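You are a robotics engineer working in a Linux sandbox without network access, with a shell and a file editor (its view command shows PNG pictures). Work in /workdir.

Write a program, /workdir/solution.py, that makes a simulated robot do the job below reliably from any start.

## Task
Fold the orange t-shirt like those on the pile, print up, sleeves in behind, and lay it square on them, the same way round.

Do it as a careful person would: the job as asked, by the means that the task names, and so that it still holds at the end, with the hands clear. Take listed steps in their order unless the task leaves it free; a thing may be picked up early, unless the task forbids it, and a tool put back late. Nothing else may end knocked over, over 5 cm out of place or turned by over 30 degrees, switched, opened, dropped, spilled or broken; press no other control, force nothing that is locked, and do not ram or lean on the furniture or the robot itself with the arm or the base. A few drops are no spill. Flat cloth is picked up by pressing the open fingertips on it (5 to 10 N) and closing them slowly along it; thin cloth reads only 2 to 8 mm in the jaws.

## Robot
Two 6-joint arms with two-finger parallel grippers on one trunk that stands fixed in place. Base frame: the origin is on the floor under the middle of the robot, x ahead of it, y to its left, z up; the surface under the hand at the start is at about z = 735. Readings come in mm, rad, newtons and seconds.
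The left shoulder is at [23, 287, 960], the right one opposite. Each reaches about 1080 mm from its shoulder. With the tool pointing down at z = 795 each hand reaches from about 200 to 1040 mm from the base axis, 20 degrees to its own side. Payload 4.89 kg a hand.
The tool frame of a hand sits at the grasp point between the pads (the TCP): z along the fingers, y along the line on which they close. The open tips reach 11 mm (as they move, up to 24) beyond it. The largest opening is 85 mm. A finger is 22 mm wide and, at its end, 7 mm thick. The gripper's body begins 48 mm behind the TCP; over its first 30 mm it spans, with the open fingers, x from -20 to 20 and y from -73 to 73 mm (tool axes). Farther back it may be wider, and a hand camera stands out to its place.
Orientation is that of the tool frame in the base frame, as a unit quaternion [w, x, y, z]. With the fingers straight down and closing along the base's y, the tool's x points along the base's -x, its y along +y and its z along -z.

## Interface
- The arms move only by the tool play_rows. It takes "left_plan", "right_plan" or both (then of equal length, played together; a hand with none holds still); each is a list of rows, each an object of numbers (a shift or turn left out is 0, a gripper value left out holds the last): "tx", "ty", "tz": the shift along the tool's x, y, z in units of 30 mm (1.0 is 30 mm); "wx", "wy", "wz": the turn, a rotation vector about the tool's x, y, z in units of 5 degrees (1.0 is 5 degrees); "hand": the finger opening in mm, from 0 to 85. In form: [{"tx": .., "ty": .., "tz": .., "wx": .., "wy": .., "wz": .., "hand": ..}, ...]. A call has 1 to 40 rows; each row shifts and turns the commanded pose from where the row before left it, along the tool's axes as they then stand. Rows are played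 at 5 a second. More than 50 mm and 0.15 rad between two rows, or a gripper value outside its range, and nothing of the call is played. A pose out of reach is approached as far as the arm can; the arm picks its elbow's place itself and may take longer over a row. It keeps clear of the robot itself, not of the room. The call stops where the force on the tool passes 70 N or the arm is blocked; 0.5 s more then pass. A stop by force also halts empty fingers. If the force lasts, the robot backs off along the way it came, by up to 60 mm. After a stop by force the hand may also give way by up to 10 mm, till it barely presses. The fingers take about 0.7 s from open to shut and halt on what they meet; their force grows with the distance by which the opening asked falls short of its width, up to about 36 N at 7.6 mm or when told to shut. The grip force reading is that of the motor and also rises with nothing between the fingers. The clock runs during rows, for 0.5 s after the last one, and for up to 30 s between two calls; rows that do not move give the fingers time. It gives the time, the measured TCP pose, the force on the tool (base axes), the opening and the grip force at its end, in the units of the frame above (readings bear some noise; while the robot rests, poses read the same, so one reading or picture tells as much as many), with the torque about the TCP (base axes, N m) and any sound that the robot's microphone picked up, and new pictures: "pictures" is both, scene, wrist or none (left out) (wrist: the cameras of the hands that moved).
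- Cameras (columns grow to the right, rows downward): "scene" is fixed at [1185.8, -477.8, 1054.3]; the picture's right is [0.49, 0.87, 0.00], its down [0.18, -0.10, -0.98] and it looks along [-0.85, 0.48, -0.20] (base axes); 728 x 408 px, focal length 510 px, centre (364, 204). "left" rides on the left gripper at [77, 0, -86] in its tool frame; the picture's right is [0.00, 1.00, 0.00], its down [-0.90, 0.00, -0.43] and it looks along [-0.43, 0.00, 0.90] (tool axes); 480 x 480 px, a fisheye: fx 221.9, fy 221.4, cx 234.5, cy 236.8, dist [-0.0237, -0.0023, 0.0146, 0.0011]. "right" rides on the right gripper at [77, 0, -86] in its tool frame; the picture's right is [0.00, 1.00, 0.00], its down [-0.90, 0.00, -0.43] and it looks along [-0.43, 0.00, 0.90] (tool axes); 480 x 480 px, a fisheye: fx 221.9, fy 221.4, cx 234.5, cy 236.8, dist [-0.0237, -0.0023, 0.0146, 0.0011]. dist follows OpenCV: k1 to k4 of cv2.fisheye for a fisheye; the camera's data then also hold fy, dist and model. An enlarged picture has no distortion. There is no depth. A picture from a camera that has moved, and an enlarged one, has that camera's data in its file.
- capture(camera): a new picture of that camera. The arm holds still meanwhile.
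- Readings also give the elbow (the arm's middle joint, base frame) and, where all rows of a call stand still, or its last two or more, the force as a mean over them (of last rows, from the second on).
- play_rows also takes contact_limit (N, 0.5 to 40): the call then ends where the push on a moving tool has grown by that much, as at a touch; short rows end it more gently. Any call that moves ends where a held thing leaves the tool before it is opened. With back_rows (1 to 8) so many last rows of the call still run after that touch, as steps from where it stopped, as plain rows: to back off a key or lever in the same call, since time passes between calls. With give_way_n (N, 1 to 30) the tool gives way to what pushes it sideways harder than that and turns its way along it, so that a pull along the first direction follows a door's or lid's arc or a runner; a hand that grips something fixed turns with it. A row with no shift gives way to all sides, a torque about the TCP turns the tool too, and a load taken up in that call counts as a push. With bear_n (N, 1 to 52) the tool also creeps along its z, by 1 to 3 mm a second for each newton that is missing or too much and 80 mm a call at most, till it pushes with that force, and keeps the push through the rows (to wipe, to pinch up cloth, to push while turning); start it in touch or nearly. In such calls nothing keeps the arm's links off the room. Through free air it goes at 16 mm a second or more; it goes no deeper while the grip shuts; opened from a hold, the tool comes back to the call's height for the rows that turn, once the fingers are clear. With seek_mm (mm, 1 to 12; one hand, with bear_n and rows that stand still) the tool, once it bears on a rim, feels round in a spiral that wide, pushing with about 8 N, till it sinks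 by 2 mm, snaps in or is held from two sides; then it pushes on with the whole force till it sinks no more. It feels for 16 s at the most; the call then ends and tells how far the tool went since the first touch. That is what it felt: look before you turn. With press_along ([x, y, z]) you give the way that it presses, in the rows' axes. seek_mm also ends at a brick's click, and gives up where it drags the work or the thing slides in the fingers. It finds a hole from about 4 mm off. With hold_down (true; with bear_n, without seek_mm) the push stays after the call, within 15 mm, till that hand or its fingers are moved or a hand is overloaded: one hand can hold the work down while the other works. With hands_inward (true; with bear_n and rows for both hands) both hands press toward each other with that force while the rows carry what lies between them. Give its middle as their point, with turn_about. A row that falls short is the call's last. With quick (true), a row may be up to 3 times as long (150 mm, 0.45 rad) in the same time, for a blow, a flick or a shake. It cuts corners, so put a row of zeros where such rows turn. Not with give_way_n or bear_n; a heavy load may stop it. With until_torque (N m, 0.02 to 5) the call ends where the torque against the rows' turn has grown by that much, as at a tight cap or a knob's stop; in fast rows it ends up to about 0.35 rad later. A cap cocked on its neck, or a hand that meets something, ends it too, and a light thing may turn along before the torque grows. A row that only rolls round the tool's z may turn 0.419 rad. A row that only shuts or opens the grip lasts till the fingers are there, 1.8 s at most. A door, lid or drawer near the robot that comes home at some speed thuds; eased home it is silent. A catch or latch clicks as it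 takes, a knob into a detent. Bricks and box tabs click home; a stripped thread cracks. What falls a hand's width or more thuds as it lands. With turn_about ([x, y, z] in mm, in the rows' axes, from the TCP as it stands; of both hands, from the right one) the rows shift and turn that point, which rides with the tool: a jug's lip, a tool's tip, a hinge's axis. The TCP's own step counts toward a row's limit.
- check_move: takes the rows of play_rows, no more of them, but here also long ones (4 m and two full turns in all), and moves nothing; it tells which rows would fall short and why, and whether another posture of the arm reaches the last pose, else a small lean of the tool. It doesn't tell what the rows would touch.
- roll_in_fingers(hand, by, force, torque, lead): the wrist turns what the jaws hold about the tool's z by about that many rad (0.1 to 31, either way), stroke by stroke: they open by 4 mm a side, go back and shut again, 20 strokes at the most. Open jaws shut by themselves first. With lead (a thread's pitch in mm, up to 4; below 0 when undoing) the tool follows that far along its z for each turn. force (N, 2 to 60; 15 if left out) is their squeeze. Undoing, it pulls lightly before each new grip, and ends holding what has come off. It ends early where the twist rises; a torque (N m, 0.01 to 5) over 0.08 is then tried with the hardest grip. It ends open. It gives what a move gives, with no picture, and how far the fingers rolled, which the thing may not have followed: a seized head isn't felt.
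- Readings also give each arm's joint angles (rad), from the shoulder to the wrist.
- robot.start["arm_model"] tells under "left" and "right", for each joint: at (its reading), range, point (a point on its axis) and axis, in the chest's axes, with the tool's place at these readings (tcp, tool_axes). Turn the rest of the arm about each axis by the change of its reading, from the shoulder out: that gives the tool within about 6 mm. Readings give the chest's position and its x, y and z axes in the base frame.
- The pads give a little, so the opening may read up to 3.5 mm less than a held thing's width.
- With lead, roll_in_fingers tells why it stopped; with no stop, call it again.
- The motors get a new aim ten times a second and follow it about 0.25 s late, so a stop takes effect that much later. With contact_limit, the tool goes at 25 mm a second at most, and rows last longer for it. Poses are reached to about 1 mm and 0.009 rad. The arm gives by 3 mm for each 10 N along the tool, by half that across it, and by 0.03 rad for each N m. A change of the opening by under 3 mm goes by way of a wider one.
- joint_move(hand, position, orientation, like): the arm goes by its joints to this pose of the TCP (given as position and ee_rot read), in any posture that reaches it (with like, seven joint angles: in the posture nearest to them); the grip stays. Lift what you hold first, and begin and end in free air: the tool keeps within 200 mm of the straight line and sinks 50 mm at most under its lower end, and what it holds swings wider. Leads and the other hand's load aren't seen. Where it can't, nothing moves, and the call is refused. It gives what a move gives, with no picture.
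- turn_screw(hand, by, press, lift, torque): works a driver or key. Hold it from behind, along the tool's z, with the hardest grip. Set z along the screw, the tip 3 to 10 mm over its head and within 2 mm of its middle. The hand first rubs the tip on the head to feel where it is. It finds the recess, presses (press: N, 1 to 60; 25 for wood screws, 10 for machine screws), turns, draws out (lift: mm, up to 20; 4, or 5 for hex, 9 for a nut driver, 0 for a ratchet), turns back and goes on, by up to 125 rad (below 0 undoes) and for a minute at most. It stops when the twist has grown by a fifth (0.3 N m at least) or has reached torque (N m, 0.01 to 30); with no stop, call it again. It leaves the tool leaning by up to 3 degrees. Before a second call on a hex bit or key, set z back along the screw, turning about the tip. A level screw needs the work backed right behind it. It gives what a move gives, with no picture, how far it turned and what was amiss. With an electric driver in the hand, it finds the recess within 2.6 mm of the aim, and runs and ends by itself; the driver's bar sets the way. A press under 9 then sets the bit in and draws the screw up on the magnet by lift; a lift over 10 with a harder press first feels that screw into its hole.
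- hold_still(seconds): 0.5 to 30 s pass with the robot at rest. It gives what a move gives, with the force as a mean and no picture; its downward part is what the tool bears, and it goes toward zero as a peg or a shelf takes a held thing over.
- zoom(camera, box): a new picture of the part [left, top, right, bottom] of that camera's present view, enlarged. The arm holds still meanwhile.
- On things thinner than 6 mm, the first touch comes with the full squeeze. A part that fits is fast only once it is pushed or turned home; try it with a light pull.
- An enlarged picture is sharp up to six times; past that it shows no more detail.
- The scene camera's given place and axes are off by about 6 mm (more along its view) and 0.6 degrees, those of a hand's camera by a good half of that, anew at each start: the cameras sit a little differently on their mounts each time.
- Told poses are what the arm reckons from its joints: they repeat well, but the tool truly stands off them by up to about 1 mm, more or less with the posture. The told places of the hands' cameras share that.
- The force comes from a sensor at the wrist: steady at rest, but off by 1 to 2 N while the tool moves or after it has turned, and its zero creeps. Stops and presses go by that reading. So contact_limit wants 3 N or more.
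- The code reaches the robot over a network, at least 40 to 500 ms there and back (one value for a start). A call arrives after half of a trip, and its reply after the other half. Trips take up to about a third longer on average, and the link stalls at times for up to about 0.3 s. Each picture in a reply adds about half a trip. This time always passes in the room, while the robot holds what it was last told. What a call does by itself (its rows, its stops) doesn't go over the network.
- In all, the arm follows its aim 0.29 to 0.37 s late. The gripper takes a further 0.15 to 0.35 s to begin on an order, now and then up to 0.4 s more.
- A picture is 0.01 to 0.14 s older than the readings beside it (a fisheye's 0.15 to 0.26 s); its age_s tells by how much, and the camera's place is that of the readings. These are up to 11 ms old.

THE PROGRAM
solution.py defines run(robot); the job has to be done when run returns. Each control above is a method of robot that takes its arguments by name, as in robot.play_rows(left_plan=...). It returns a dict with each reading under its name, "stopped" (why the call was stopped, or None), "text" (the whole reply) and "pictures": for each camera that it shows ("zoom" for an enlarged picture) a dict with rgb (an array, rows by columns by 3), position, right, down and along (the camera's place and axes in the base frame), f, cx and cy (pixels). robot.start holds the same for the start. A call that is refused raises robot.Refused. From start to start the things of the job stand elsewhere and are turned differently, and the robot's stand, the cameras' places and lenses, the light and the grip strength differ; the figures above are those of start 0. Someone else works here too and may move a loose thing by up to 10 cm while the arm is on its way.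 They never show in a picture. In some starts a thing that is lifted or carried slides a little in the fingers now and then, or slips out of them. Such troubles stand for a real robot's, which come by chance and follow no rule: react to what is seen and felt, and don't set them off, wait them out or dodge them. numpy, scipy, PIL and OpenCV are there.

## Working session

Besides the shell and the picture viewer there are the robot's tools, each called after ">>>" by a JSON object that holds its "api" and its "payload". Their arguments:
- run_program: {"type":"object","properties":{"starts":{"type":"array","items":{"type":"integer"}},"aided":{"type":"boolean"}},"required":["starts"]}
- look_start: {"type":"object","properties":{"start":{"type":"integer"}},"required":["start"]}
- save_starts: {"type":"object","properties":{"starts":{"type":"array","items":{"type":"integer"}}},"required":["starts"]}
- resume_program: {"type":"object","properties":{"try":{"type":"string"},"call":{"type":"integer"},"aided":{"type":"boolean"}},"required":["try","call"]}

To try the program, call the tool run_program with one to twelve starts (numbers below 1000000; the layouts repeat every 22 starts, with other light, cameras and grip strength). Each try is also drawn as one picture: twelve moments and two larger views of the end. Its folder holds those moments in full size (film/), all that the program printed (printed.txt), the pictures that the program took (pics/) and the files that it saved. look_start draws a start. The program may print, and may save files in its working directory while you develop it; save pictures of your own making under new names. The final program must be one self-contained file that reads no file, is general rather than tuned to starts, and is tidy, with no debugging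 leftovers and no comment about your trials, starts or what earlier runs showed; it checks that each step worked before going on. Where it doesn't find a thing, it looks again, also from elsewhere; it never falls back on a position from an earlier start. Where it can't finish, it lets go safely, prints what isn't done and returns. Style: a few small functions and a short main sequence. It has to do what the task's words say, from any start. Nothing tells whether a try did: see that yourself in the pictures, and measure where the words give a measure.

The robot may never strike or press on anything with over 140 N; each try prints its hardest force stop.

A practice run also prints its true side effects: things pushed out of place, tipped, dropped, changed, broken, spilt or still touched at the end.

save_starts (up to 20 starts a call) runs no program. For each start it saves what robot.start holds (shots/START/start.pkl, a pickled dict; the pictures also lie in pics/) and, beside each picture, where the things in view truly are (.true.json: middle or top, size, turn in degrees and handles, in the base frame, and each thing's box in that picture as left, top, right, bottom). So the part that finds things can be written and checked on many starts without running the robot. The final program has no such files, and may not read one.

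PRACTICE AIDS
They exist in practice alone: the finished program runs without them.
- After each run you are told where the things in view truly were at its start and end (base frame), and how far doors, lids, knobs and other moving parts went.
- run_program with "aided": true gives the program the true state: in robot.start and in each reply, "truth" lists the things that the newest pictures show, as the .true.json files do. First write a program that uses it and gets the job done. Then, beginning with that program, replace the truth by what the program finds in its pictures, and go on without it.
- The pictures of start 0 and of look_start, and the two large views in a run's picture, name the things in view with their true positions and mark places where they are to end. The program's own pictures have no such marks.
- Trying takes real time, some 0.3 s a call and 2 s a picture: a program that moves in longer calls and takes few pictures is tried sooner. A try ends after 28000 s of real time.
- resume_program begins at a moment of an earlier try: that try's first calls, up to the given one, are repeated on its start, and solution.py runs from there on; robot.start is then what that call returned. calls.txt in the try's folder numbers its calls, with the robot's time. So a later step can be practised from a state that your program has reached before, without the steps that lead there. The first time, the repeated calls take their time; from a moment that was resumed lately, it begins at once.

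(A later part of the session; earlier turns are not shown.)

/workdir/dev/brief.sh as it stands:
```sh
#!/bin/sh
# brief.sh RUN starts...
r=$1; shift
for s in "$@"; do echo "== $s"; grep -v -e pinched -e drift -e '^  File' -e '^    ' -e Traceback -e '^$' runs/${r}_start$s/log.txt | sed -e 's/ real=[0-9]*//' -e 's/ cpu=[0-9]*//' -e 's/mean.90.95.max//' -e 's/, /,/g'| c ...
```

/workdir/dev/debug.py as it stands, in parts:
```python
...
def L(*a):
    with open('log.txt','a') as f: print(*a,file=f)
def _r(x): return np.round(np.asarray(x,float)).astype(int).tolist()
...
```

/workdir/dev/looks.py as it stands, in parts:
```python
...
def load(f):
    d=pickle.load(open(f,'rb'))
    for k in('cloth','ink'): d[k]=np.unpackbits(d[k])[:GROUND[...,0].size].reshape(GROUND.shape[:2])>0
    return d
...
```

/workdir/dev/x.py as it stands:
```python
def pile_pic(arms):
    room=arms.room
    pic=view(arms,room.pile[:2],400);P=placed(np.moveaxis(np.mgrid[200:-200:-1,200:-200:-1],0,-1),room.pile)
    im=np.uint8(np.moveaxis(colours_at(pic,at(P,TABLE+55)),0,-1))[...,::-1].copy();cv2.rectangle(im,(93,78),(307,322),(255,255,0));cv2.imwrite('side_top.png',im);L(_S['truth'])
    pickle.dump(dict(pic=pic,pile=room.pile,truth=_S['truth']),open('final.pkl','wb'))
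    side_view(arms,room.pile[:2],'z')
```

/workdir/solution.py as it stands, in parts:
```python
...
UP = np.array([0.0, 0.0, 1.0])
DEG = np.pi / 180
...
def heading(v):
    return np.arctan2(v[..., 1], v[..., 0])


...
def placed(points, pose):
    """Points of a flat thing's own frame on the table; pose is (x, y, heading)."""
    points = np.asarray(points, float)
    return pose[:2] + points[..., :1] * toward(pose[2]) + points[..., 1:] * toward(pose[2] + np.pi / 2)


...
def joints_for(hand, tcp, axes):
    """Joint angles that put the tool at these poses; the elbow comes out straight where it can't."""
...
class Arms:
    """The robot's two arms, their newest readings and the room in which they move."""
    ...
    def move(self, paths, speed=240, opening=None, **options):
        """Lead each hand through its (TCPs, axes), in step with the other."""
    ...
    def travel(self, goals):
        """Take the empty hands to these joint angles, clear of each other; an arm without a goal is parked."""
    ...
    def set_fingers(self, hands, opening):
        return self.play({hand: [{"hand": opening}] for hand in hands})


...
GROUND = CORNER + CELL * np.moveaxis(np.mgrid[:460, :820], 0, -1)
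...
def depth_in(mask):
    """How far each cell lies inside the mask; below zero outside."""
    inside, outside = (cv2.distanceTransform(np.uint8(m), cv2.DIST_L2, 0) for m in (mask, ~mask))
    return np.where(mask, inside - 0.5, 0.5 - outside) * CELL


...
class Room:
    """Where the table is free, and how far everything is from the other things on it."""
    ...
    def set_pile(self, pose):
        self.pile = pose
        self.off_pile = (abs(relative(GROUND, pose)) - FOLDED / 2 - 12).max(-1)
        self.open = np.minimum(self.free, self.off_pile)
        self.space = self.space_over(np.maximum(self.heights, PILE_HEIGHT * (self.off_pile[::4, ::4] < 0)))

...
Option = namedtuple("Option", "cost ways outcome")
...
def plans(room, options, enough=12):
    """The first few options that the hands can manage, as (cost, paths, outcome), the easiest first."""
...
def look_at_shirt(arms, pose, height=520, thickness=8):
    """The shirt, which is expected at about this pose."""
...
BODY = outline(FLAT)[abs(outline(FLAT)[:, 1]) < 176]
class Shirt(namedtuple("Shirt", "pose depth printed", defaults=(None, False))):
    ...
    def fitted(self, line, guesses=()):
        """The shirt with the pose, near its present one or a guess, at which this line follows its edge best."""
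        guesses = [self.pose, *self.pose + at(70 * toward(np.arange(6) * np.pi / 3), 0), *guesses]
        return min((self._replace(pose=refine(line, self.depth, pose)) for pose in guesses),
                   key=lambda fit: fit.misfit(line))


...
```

```bash
cd /workdir && sh dev/brief.sh 040 5 7 16 | grep -v '^   fit' | cut -c1-110 | paste -sd' ' | sed 's/look/\nlook/g' | cut -c1-190; grep -n capture runs/040_start5/calls.txt | sed -n '10,24p' | cut -c1-100
```

```text
== 5 pile [524,-249,-47] CREASE [112.  75.] 
look0050 area=32 ink=0 (0.18,823.0)   unfold t=51 cost=0.6 to [840,-85,102] r[780,169] tilt [15,29] 
look0090 area=57 ink=0 (0.32,788.0)   unfold t=90 cost=0.4 to [840,-85,102] r[840,-248] tilt [0,29] 
look0124 area=68 ink=0 (0.39,776.0)   unfold t=124 cost=1.5 to [861,-14,-6] l[800,131] tilt [0,36] r[782,-314] tilt [0,27] HOLD 160 
look0160 area=101 ink=631 (0.55,795.0)   unfold t=161 cost=11.0 to [790,-50,108] l[786,65] tilt [0,36] r[907,-194] tilt [0,29] HOLD 178 
look0204 area=164 ink=0 (0.92,762.0)   unfold t=204 cost=16.8 to [810,10,18] r[906,147] tilt [28,52] l[596,41] tilt [15,36] HOLD 140 
look0261 area=165 ink=0 (0.88,765.0)   unfold t=262 cost=3.9 to [853,9,24] l[571,56] tilt [0,23] r[1030,-86] tilt [40,52] HOLD 140 
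look0322 area=103 ink=0 (0.54,767.0)   unfold t=322 cost=15.3 to [810,-30,114] l[764,24] tilt [0,36] r[965,-128] tilt [15,29] HOLD 160 
look0383 area=99 ink=0 (0.56,791.0)   unfold t=384 cost=0.7 to [840,-15,-102] l[936,184] tilt [15,29] 
look0424 area=71 ink=0 (0.42,788.0)   unfold t=424 cost=1.9 to [881,-6,6] l[773,254] tilt [0,27] r[792,-236] tilt [0,36] HOLD 160 
look0462 area=118 ink=690 (0.65,774.0)   unfold t=463 cost=11.1 to [790,-50,108] l[775,-24] tilt [0,36] r[999,-202] tilt [15,29] HOLD 178 
look0504 area=159 ink=0 (0.88,762.0)   unfold t=504 cost=2.4 to [881,-6,6] l[587,23] tilt [0,27] r[1018,-192] tilt [28,36] HOLD 178 
look0546 area=99 ink=0 (0.56,769.0)   unfold t=547 cost=0.9 to [840,-85,102] r[1048,-234] tilt [28,29] 
look0580 area=58 ink=0 (0.34,780.0) RuntimeError: time end == 7 pile [723,-158,-1] CREASE [112.  85.] 
look0031 area=32 ink=0 (0.18,823.0)   unfold t=31 cost=1.9 to [830,178,-60] l[689,143] tilt [0,41] 
look0062 area=64 ink=0 (0.36,789.0)   unfold t=63 cost=1.9 to [830,178,-60] l[728,345] tilt [0,41] 
look0096 area=60 ink=0 (0.34,772.0)   unfold t=96 cost=4.9 to [740,250,-180] r[947,-20] tilt [15,17] l[757,416] tilt [0,36] HOLD 178 
look0134 area=142 ink=0 (0.78,772.0)   unfold t=135 cost=10.0 to [801,174,6] l[922,383] tilt [40,41] r[589,6] tilt [15,36] HOLD 178 
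look0173 area=117 ink=0 (0.65,762.0)   unfold t=174 cost=31.4 to [790,210,72] l[637,200] tilt [0,17] r[867,-24] tilt [28,47] HOLD 140 
look0236 area=164 ink=0 (0.9,770.0)   unfold t=236 cost=5.9 to [740,250,-180] r[853,-30] tilt [0,36] l[688,434] tilt [15,27] HOLD 140 
look0283 area=102 ink=0 (0.56,778.0)   unfold t=284 cost=16.8 to [810,110,0] l[706,441] tilt [0,17] r[854,228] tilt [40,41] HOLD 160 
look0320 area=142 ink=0 (0.79,762.0)   unfold t=320 cost=3.4 to [849,164,-54] r[987,-4] tilt [28,41] 
look0357 area=69 ink=0 (0.38,780.0)   unfold t=358 cost=5.4 to [740,250,-180] r[974,-21] tilt [28,36] l[672,348] tilt [0,36] HOLD 160 
look0396 area=110 ink=0 (0.61,763.0)   unfold t=396 cost=15.3 to [810,110,0] l[824,317] tilt [0,17] r[656,77] tilt [0,29] HOLD 178 
look0432 area=168 ink=0 (0.93,761.0)   unfold t=433 cost=15.8 to [810,110,0] l[950,289] tilt [15,17] r[979,-38] tilt [28,41] HOLD 140 
look0469 area=172 ink=0 (0.95,762.0) 
look0472 area=171 ink=0 (0.95,762.0)   fold_side t=472 cost=1.0 to [811,124,-2] r[599,276] tilt [0,37] l[937,314] tilt [15,24]    off right 481.7 [-3,-2,-7] 
look0505 area=135 ink=0 (0.75,769.0)   fold_side t=506 cost=3.0 to [809,129,-1] l[591,-12] tilt [15,37] r[913,-114] tilt [15,40] 
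look0537 area=88 ink=0 (0.5,777.0)   fold_in_half t=537 cost=6.6 to [771,127,-1] l[602,195] tilt [0,24] r[591,63] tilt [15,28] pile [723,-159,-1] 
look0578 area=45 ink=0 (0.26,783.0) RuntimeError: time end == 16 pile [595,-196,-37] CREASE [112.  85.] 
look0042 area=32 ink=0 (0.18,823.0)   unfold t=42 cost=0.7 to [875,89,-96] l[717,164] tilt [0,29] 
look0070 area=60 ink=0 (0.33,778.0)   unfold t=70 cost=0.7 to [875,89,-96] l[911,280] tilt [0,29] 
look0099 area=73 ink=272 (0.41,790.0)   unfold t=100 cost=2.1 to [860,90,0] l[916,314] tilt [0,36] r[852,-131] tilt [0,36] HOLD 140 
look0136 area=85 ink=390 (0.47,780.0)   unfold t=136 cost=1.2 to [856,-22,-72] r[1009,-128] tilt [28,36] 
look0169 area=65 ink=555 (0.37,782.0)   unfold t=170 cost=2.1 to [860,90,0] l[789,237] tilt [0,27] r[926,-229] tilt [0,27] HOLD 140 
look0202 area=151 ink=521 (0.82,778.0)   unfold t=202 cost=3.4 to [860,90,0] l[661,231] tilt [0,36] r[1014,-158] tilt [28,27] HOLD 140 
look0237 area=112 ink=0 (0.62,767.0)   unfold t=237 cost=15.1 to [790,10,114] l[741,75] tilt [0,36] r[900,-118] tilt [0,41] HOLD 160 
look0301 area=153 ink=696 (0.84,776.0)   unfold t=302 cost=11.9 to [810,70,-24] r[615,125] tilt [0,29] l[878,258] tilt [0,29] HOLD 178 
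look0338 area=151 ink=0 (0.81,789.0)   unfold t=339 cost=3.7 to [847,56,-18] l[1041,174] tilt [28,36] r[567,-20] tilt [15,27] HOLD 178 
look0376 area=113 ink=85 (0.62,774.0)   unfold t=376 cost=12.0 to [810,70,-24] l[988,242] tilt [15,29] r[703,91] tilt [0,17] HOLD 140 
look0411 area=153 ink=0 (0.83,765.0)   unfold t=411 cost=3.4 to [860,90,0] l[1042,201] tilt [28,29] r[565,23] tilt [0,27] HOLD 140 
look0447 area=106 ink=0 (0.58,765.0)   unfold t=447 cost=15.9 to [790,10,114] l[950,318] tilt [15,27] r[775,132] tilt [15,41] HOLD 160 
look0500 area=125 ink=0 (0.69,800.0)   unfold t=500 cost=2.7 to [860,90,0] l[583,109] tilt [0,36] r[989,-107] tilt [28,36] HOLD 160 
look0535 area=88 ink=61 (0.49,771.0) RuntimeError: time end
18:18 51.2 s capture
21:21 63.1 s capture
31:31 90.5 s capture
34:34 97.3 s capture
45:45 124.6 s capture
48:48 136.1 s capture
49:49 136.7 s capture
58:58 161.0 s capture
61:61 173.3 s capture
62:62 173.9 s capture
72:72 204.3 s capture
75:75 228.0 s capture
76:76 228.6 s capture
88:88 262.2 s capture
91:91 294.7 s capture
```

```bash
cd /workdir && grep -n capture runs/040_start0/calls.txt | sed -n '18,21p'; grep -n capture runs/040_start8/calls.txt | sed -n '19,24p'
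cat > dev/mkres.py <<'E'
# mkres.py EXPERIMENT.py run_start:call ... -> solution.py with the rooms of those tries embedded, keyed by the robot's time
import sys,pickle,zlib,base64,glob,numpy as np
R={}
for a in sys.argv[2:]:
    d,c=a.split(':');D='/workdir/runs/'+d
    t=float([l for l in open(D+'/calls.txt') if l.split()[0]==c][0].split()[1])
    f=min(glob.glob(D+'/look*.pkl'),key=lambda f:abs(int(f[-8:-4])-t))
    r=glob.glob('/workdir/runs/*_'+d.split('_')[1]+'/room.pkl');r=[x for x in sorted(r) if x<=D+'/room.pkl'][-1]
    R[t]=dict(pickle.load(open(r,'rb')),pose=pickle.load(open(f,'rb'))['pose'])
blob=base64.b85encode(zlib.compress(pickle.dumps(R)))
s=''.join(open(f).read() for f in sorted(glob.glob('/workdir/src/*.py'))+['/workdir/dev/x.py'])
s+=f'''
def resumed(robot):
    import zlib,base64
    R=pickle.loads(zlib.decompress(base64.b85decode({blob!r})))
    d=R[min(R,key=lambda t:abs(t-robot.start['time']))];arms=Arms(robot);r=arms.room=Room.__new__(Room)
    r.table,r.free=(depth_in(np.unpackbits(d[k])[:GROUND[...,0].size].reshape(GROUND.shape[:2])>0) for k in('table','free'))
    r.heights=d['heights'];r.set_pile(d['pile']);r.places=d['places'];L('clock',time.strftime('%X'));return arms,d['pose']
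'''+open(sys.argv[1]).read()+open('/workdir/dev/debug.py').read()
open('/workdir/solution.py','w').write(s);print(list(R))
E
cat > dev/e041.py <<'E'
def strokes(shirt, side, h):
    a,b=placed(np.array([[105,95],[105,310]])*[1,side],shirt.pose)
    yaw=heading(b-a)
    yield Option(0,[np.array([[*a,h,yaw,0,1.1],[*(a+b)/2,h,yaw,0,1.1],[*b,h,yaw,0,1.1],[*b,60,yaw,0,1.1]])],shirt.pose)
def sweep(arms,choices):
    if not choices: return L('no sweep')
    _,paths,out=choices[0]
    arms.travel({hand: joints_for(hand, path.tcps[0] + 55 * UP, path.axes[0]) for hand, path in paths.items()})
    arms.set_fingers(paths,0)
    for i in (slice(0,1),slice(1,2),slice(2,3),slice(3,4)):
        arms.move({h:(p.tcps[i]+(11*abs(p.axes[i,2,0])+7*abs(p.axes[i,2,1]))[:,None]*UP,p.axes[i]) for h,p in paths.items()},speed=100)
        L('   sweep',[(_r(arms.state[h+'_ft_force']),_r(np.arccos(-arms.pose(h)[1][2,2])/DEG)) for h in paths])
def run(robot):
    arms,pose=resumed(robot);room=arms.room
    for h in (9,5):
        shirt=look_at_shirt(arms,pose,460,5).fitted(BODY);pose=shirt.pose
        for side in (1,-1): sweep(arms,plans(room,strokes(shirt,side,h)))
    shirt=look_at_shirt(arms,pose,460,5).fitted(BODY)
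    L('clock',time.strftime('%X'))
E
```

```text
59:59 163.1 s capture
60:60 163.8 s capture
71:71 195.7 s capture
74:74 215.9 s capture
60:60 140.1 s capture
70:70 164.7 s capture
73:73 177.1 s capture
74:74 177.3 s capture
86:86 210.6 s capture
90:90 226.6 s capture
```

```bash
cd /workdir && python3 dev/mkres.py dev/e041.py 040_start5:72 040_start0:71 040_start8:86
```

```text
[204.3, 195.7, 210.6]
```

>>> {"api": "resume_program", "payload": {"try": "040_start5", "call": 72, "aided": true}}

```text
start 5: the program ran to its end; ended at 285 s after 33 calls; force stops 0; side effects: none; picture: runs/041_start5/film.png
truly, at the start (base frame, mm): orange t-shirt middle [722.0, 80.0, 765.0], its own corners (two of the hem, then the upper outer ends) [[713.0, 160.0, 737.0], [691.0, 80.0, 740.0], [638.0, 61.0, 736.0], [786.0, 164.0, 736.0]], the middle of its top edge [734.0, -21.0, 744.0], 18% lying open; folded orange t-shirt middle [521.0, -242.0, 766.0], turned -136.0 degrees; folded orange t-shirt middle [529.0, -246.0, 745.0], turned -138.0 degrees
truly, at the end (base frame, mm): orange t-shirt middle [796.0, 44.0, 739.0], its own corners (two of the hem, then the upper outer ends) [[1030.0, -137.0, 737.0], [715.0, -244.0, 748.0], [581.0, 79.0, 736.0], [958.0, 189.0, 745.0]], the middle of its top edge [730.0, 236.0, 737.0], 93% lying open
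```

>>> {"api": "resume_program", "payload": {"try": "040_start0", "call": 71, "aided": true}}

```text
start 0: the program ran to its end; ended at 258 s after 27 calls; force stops 0; side effects: none; picture: runs/042_start0/film.png
truly, at the start (base frame, mm): orange t-shirt middle [796.0, -135.0, 765.0], its own corners (two of the hem, then the upper outer ends) [[747.0, -71.0, 737.0], [770.0, -151.0, 740.0], [735.0, -196.0, 736.0], [806.0, -30.0, 736.0]], the middle of its top edge [860.0, -214.0, 744.0], 17% lying open; folded orange t-shirt middle [584.0, -417.0, 766.0], turned -143.0 degrees; folded orange t-shirt middle [587.0, -426.0, 745.0], turned -145.0 degrees
truly, at the end (base frame, mm): orange t-shirt middle [855.0, -197.0, 739.0], its own corners (two of the hem, then the upper outer ends) [[709.0, 63.0, 746.0], [1036.0, 33.0, 747.0], [1028.0, -307.0, 737.0], [593.0, -263.0, 742.0]], the middle of its top edge [830.0, -411.0, 737.0], 94% lying open
```

```bash
cd /workdir; ls runs | tail -3; cat runs/04[12]_*/log.txt | cut -c1-150
```

```text
040_start9
041_start5
042_start0
clock 07:39:19
look0207 real=746 area=164 ink=0 (0.92, 762.0)
   fit [800, -64, 109] mean/90/95/max [4, 9, 10, 14] 73
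   sweep [([-1, 0, 0], 0)]
   sweep [([-1, 0, 0], 0)]
   sweep [([0, 0, 0], 0)]
   sweep [([-1, 0, -1], 0)]
   sweep [([-6, 1, -1], 15)]
   sweep [([-7, 2, -2], 28)]
   sweep [([-8, 2, -2], 40)]
   sweep [([-7, 2, -2], 42)]
look0252 real=839 area=164 ink=0 (0.92, 764.0)
   fit [904, 8, 97] mean/90/95/max [5, 10, 13, 15] 70
   sweep [([-5, 2, 0], 0)]
   sweep [([-5, 1, -1], 0)]
   sweep [([-5, 2, 0], 1)]
   sweep [([-6, 2, -1], 0)]
no sweep
look0284 real=902 area=165 ink=0 (0.93, 761.0)
   fit [809, 21, 108] mean/90/95/max [5, 11, 13, 14] 63
clock 07:41:59
end real=903
clock 07:50:49
look0198 real=449 area=164 ink=0 (0.89, 769.0)
   fit [769, -126, -108] mean/90/95/max [5, 15, 21, 32] 70
   sweep [([-2, 4, -2], 0)]
   sweep [([-3, 4, -2], 15)]
   sweep [([-3, 4, -3], 31)]
   sweep [([-2, 4, -4], 31)]
   sweep [([-1, 4, -3], 0)]
   sweep [([-2, 3, -2], 0)]
   sweep [([-1, 4, -2], 0)]
   sweep [([-1, 4, -2], 0)]
look0236 real=493 area=173 ink=0 (0.93, 762.0)
   fit [865, -188, -96] mean/90/95/max [4, 9, 12, 16] 55
no sweep
   sweep [([-2, -3, 1], 15)]
   sweep [([-3, -2, 1], 31)]
   sweep [([-2, -4, 1], 40)]
   sweep [([-3, -3, 1], 40)]
look0256 real=513 area=173 ink=0 (0.94, 762.0)
   fit [863, -189, -96] mean/90/95/max [4, 9, 11, 13] 58
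clock 07:51:56
end real=513
```

```bash
cd /workdir && python3 dev/looks.py 041 : 3 520 720; cp v/a.png v/b.png; python3 dev/looks.py 042 : 3 520 720; python3 -c "
import cv2,numpy as np;cv2.imwrite('v/a.png',np.vstack([cv2.imread('v/b.png'),cv2.imread('v/a.png')]))"
```

```text
(no output)
```

View /workdir/v/a.png

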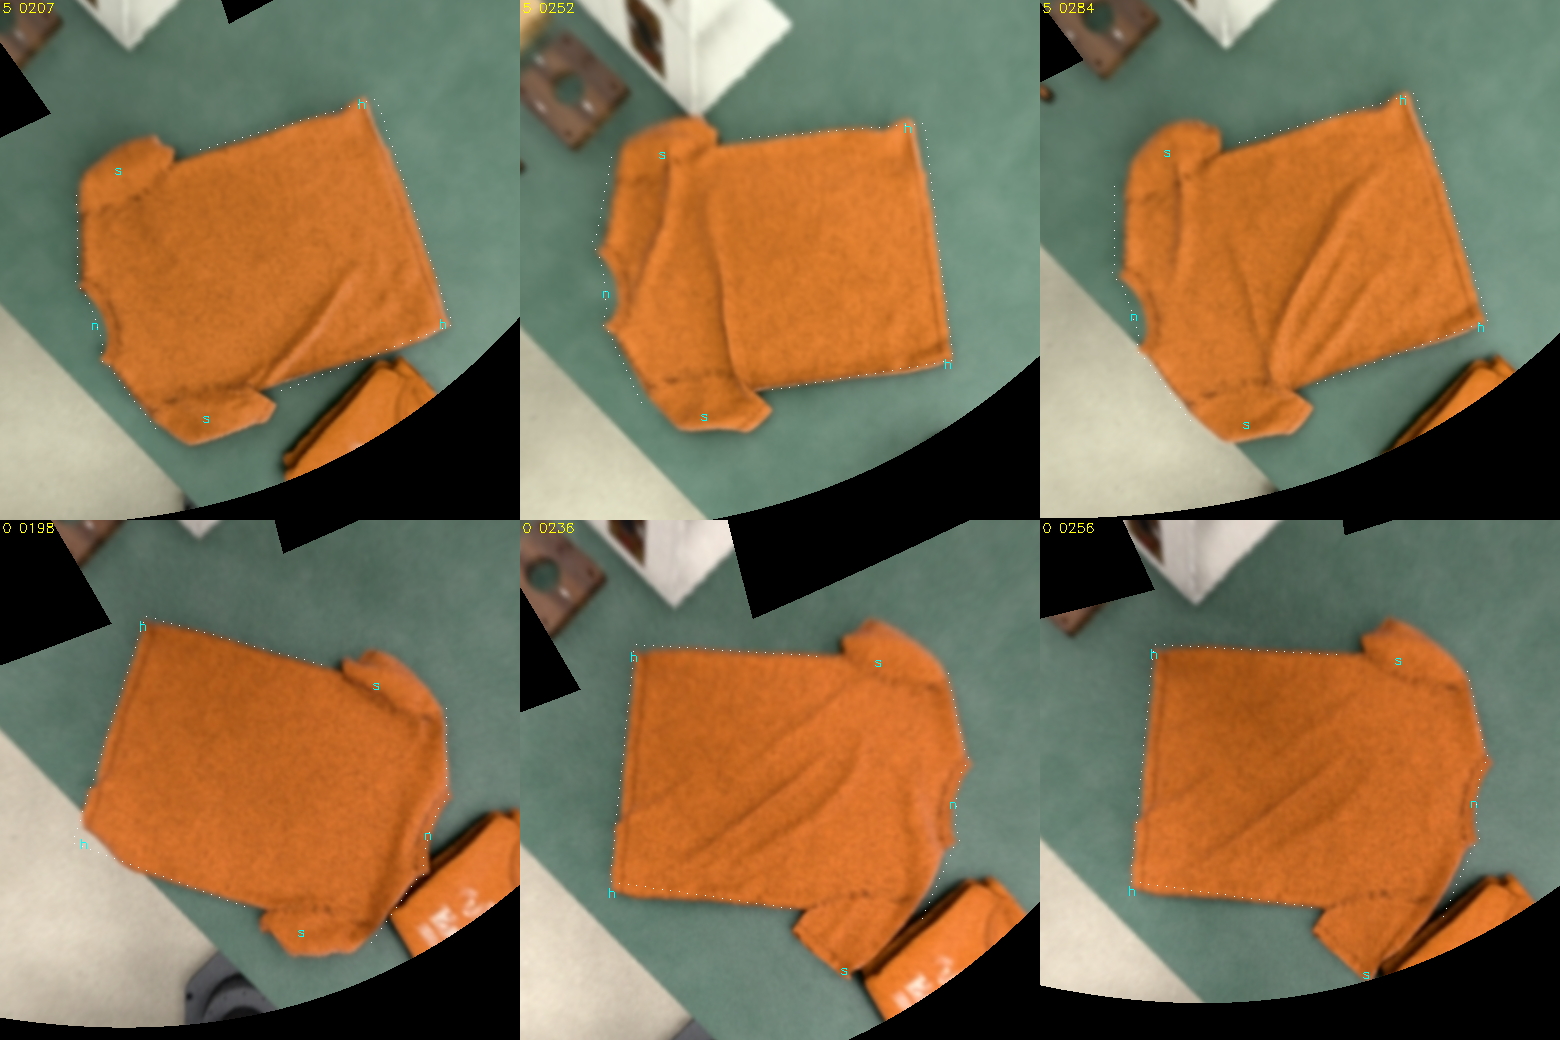

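```bash
cd /workdir; python3 dev/looks.py 040 -4: 4 440 620 7 9 20
```

```text
(no output)
```

View /workdir/v/a.png

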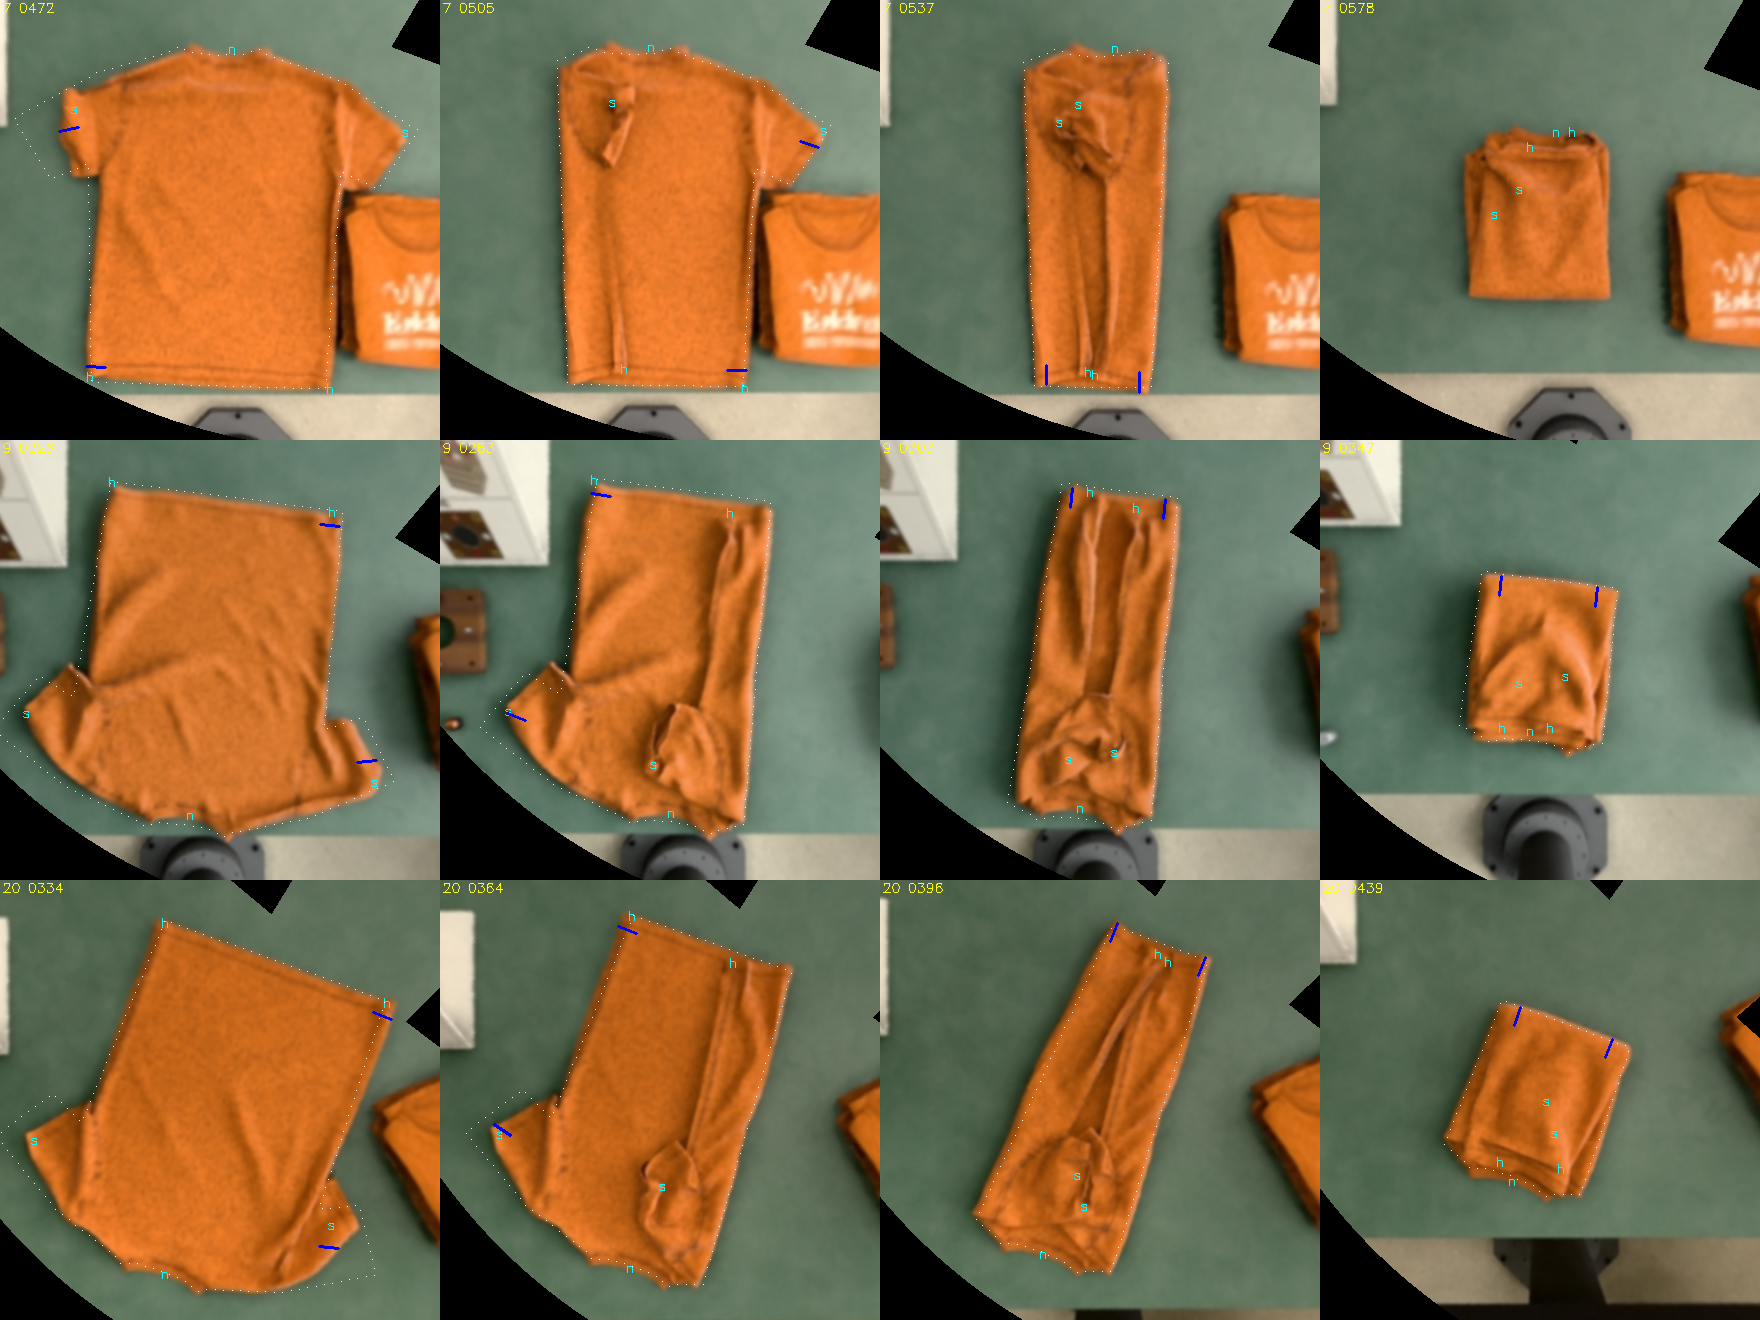

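```bash
cd /workdir && for r in 013 014 017 018 020 033 034 038; do echo "== $r"; grep -h -o -e "top_z': [0-9.]*" -e "^look.*" runs/${r}_start42/log.txt runs/${r}_start42/printed.txt 2>/dev/null | cut -c1-90 | paste -sd'|' ; done; grep -h ^look runs/040_start9/log.txt runs/040_start20/log.txt | cut -c1-70 | tail -16
```

```text
== 013

== 014

== 017

== 018

== 020

== 033
look0113 real=24 area=180 ink=0 ([[429, -124, 737], [424, 196, 737], [779, 243, 736], [806|look0150 real=126 area=132 ink=0 ([[428, -126, 737], [415, 87, 750], [773, 26, 762], [802,|look0179 real=205 area=102 ink=0 ([[442, -29, 752], [414, 85, 751], [774, 23, 749], [781, |look0211 real=313 area=51 ink=0 ([[858, -36, 750], [890, 72, 740], [773, 22, 748], [778, 5
== 034
look0116 real=32 area=180 ink=0 ([[429, -124, 737], [424, 196, 737], [779, 243, 736], [806|look0154 real=113 area=133 ink=0 ([[428, -126, 737], [416, 83, 751], [767, 33, 761], [802,|look0186 real=185 area=99 ink=0 ([[437, -36, 755], [415, 82, 751], [764, 34, 751], [791, 7|look0223 real=294 area=49 ink=0 ([[876, -22, 745], [883, 78, 742], [760, 35, 751], [787, 8|look0255 real=406 area=53 ink=819 ([[516, 109, 747], [709, 110, 741], [631, 71, 752], [661
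== 038
look0225 real=5 area=49 ink=0 ([[876, -22, 745], [883, 78, 742], [760, 35, 751], [787, 80,|look0258 real=192 area=50 ink=0 ([[598, -64, 749], [706, -70, 742], [651, 46, 750], [698, |top_z': 823.0
look0226 real=804 area=169 ink=0 (0.94, 764.0)
look0263 real=874 area=128 ink=0 (0.71, 764.0)
look0303 real=943 area=83 ink=0 (0.47, 772.0)
look0347 real=1036 area=43 ink=0 (0.25, 778.0)
look0054 real=178 area=33 ink=1 (0.18, 823.0)
look0091 real=367 area=67 ink=0 (0.36, 776.0)
look0126 real=491 area=74 ink=190 (0.4, 774.0)
look0164 real=634 area=129 ink=310 (0.68, 761.0)
look0208 real=721 area=110 ink=489 (0.57, 771.0)
look0244 real=829 area=113 ink=0 (0.59, 770.0)
look0291 real=951 area=156 ink=0 (0.81, 771.0)
look0330 real=1048 area=176 ink=0 (0.93, 761.0)
look0334 real=1052 area=176 ink=0 (0.93, 761.0)
look0364 real=1115 area=132 ink=0 (0.71, 766.0)
look0396 real=1172 area=89 ink=0 (0.49, 772.0)
look0439 real=1260 area=47 ink=0 (0.26, 779.0)
```

```bash
cd /workdir && python3 - <<'E'
import pickle,glob
for r in ('033','034','038'):
    print(r,[(f[-8:-4],(pickle.load(open(f,'rb'))['truth'] or {}).get('top_z')) for f in sorted(glob.glob(f'runs/{r}_start42/look*.pkl'))])
E
python3 - <<'E'
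import json,glob
f=sorted(glob.glob('/workdir/shots/0/pics/*scene*.true.json'))[0]
for t in list(json.load(open(f)).values())[1][1:]: print(str(t)[:330])
E
```

```text
033 [('0113', 755.0), ('0150', 764.0), ('0179', 778.0), ('0211', 782.0)]
034 [('0116', 755.0), ('0154', 780.0), ('0186', 773.0), ('0223', 777.0), ('0255', 774.0)]
038 [('0225', 777.0), ('0258', 778.0)]
{'name': 'folded orange t-shirt', 'centre': [584.0, -417.0, 766.0], 'size': [215.0, 244.0, 21.0], 'yaw': -143.0, 'tilt': 0, 'foot_top_z': [756.0, 776.0], 'box': [37, 289, 284, 408]}
{'name': 'folded orange t-shirt', 'centre': [587.0, -426.0, 745.0], 'size': [215.0, 244.0, 21.0], 'yaw': -145.0, 'tilt': 0, 'foot_top_z': [733.0, 757.0], 'box': [40, 328, 287, 408]}
```

```bash
cd /workdir; tail -12 runs/040_start20/log.txt | cut -c1-160 | grep -v name; tail -8 runs/040_start9/log.txt | cut -c1-160 | grep -v name; ls runs/040_start20/film; cat /tmp/g3.py; cat /tmp/f1.py; cat dev/par.sh
```

```text
   pinched [3.2, 2.9]
look0396 real=1172 area=89 ink=0 (0.49, 772.0)
   fit [551, 21, 159] mean/90/95/max [5, 11, 14, 15] 
  fold_in_half t=397 cpu=90 cost=0.4 to [446, 61, 159] l[775, 5] tilt [0, 19] r[728, -118] tilt [15, 37]
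   pinched [4.3, 3.2]
pile [506, -332, 26]
look0439 real=1260 area=47 ink=0 (0.26, 779.0)
   fit [446, 65, 160] mean/90/95/max [3, 5, 6, 11] 
  deliver t=439 cpu=93 cost=4.0 to [506, -332, 26] l[555, 97] tilt [0, 46] r[511, -32] tilt [15, 29]
   pinched [7.6, 2.3]
end real=1381
pile [666, -392, 8]
look0347 real=1036 area=43 ink=0 (0.25, 778.0)
   fit [638, 18, 173] mean/90/95/max [3, 7, 9, 13] 
  deliver t=347 cpu=86 cost=3.5 to [666, -392, 8] r[719, -61] tilt [0, 40] l[734, 74] tilt [15, 48]
   drift [6 4]
   pinched [6.8, 4.7]
end real=1177
00_0s.png
01_19s.png
02_68s.png
03_99s.png
04_125s.png
05_158s.png
06_194s.png
07_235s.png
08_302s.png
09_363s.png
10_432s.png
11_482s.png
__name__='x';exec(open('/workdir/dev/looks.py').read())
for D in rdirs(sys.argv[1]):
    o=[]
    for f in sorted(glob.glob(D+'/look*.pkl')):
        d=load(f);sh=Shirt(d['pose'],depth_in(d['cloth']));k=find_shoulders(sh)
        if k and d['truth']: o.append(f"{f[-8:-4]}:{norm(placed([228,0],k.pose)-d['truth']['neck'][:2]):.0f}"+(f"(p95 {np.percentile(k.misfits(BODY),95):.0f})" if k.misfit(BODY)<8 else '')+(f"i{d['ink'].sum()}" if d['ink'].sum() else ''))
    print(D[-7:],*o)
exec(open('/workdir/dev/load.py').read());R=rooms();out={}
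for s in map(int,sys.argv[1:]):
    r=R[s];t=time.time();P=folding_places(r);out[s]=P;t=time.time()-t
    best={}
    for c,p in P: best.setdefault(int(round(wrap(p[2])/DEG/45))*45,[]).append(c)
    rng=np.random.default_rng(0);ok=np.zeros(3,int)
    for k in range(8 if P else 0):
        sh=Shirt(P[0][1]+rng.normal(size=3)*[10,8,.03])
        ok+=[bool(plans(r,g,1)) for g in (side_folds(sh,1),side_folds(sh,-1),half_folds(r,sh))]
    print(s,len(P),[(round(c),f3(p)) for c,p in P[:1]],{k:(round(v[0]),len(v)) for k,v in sorted(best.items())},ok,f'{t:.0f}s',flush=True)
    pickle.dump(P,open(f'/tmp/P{s}.pkl','wb'))
export OMP_NUM_THREADS=1 OPENBLAS_NUM_THREADS=1; python3 $1 $(seq 0 10) > /tmp/o1 2>&1 & python3 $1 $(seq 11 21) >/tmp/o2 2>&1; wait; cat /tmp/o1 /tmp/o2
```

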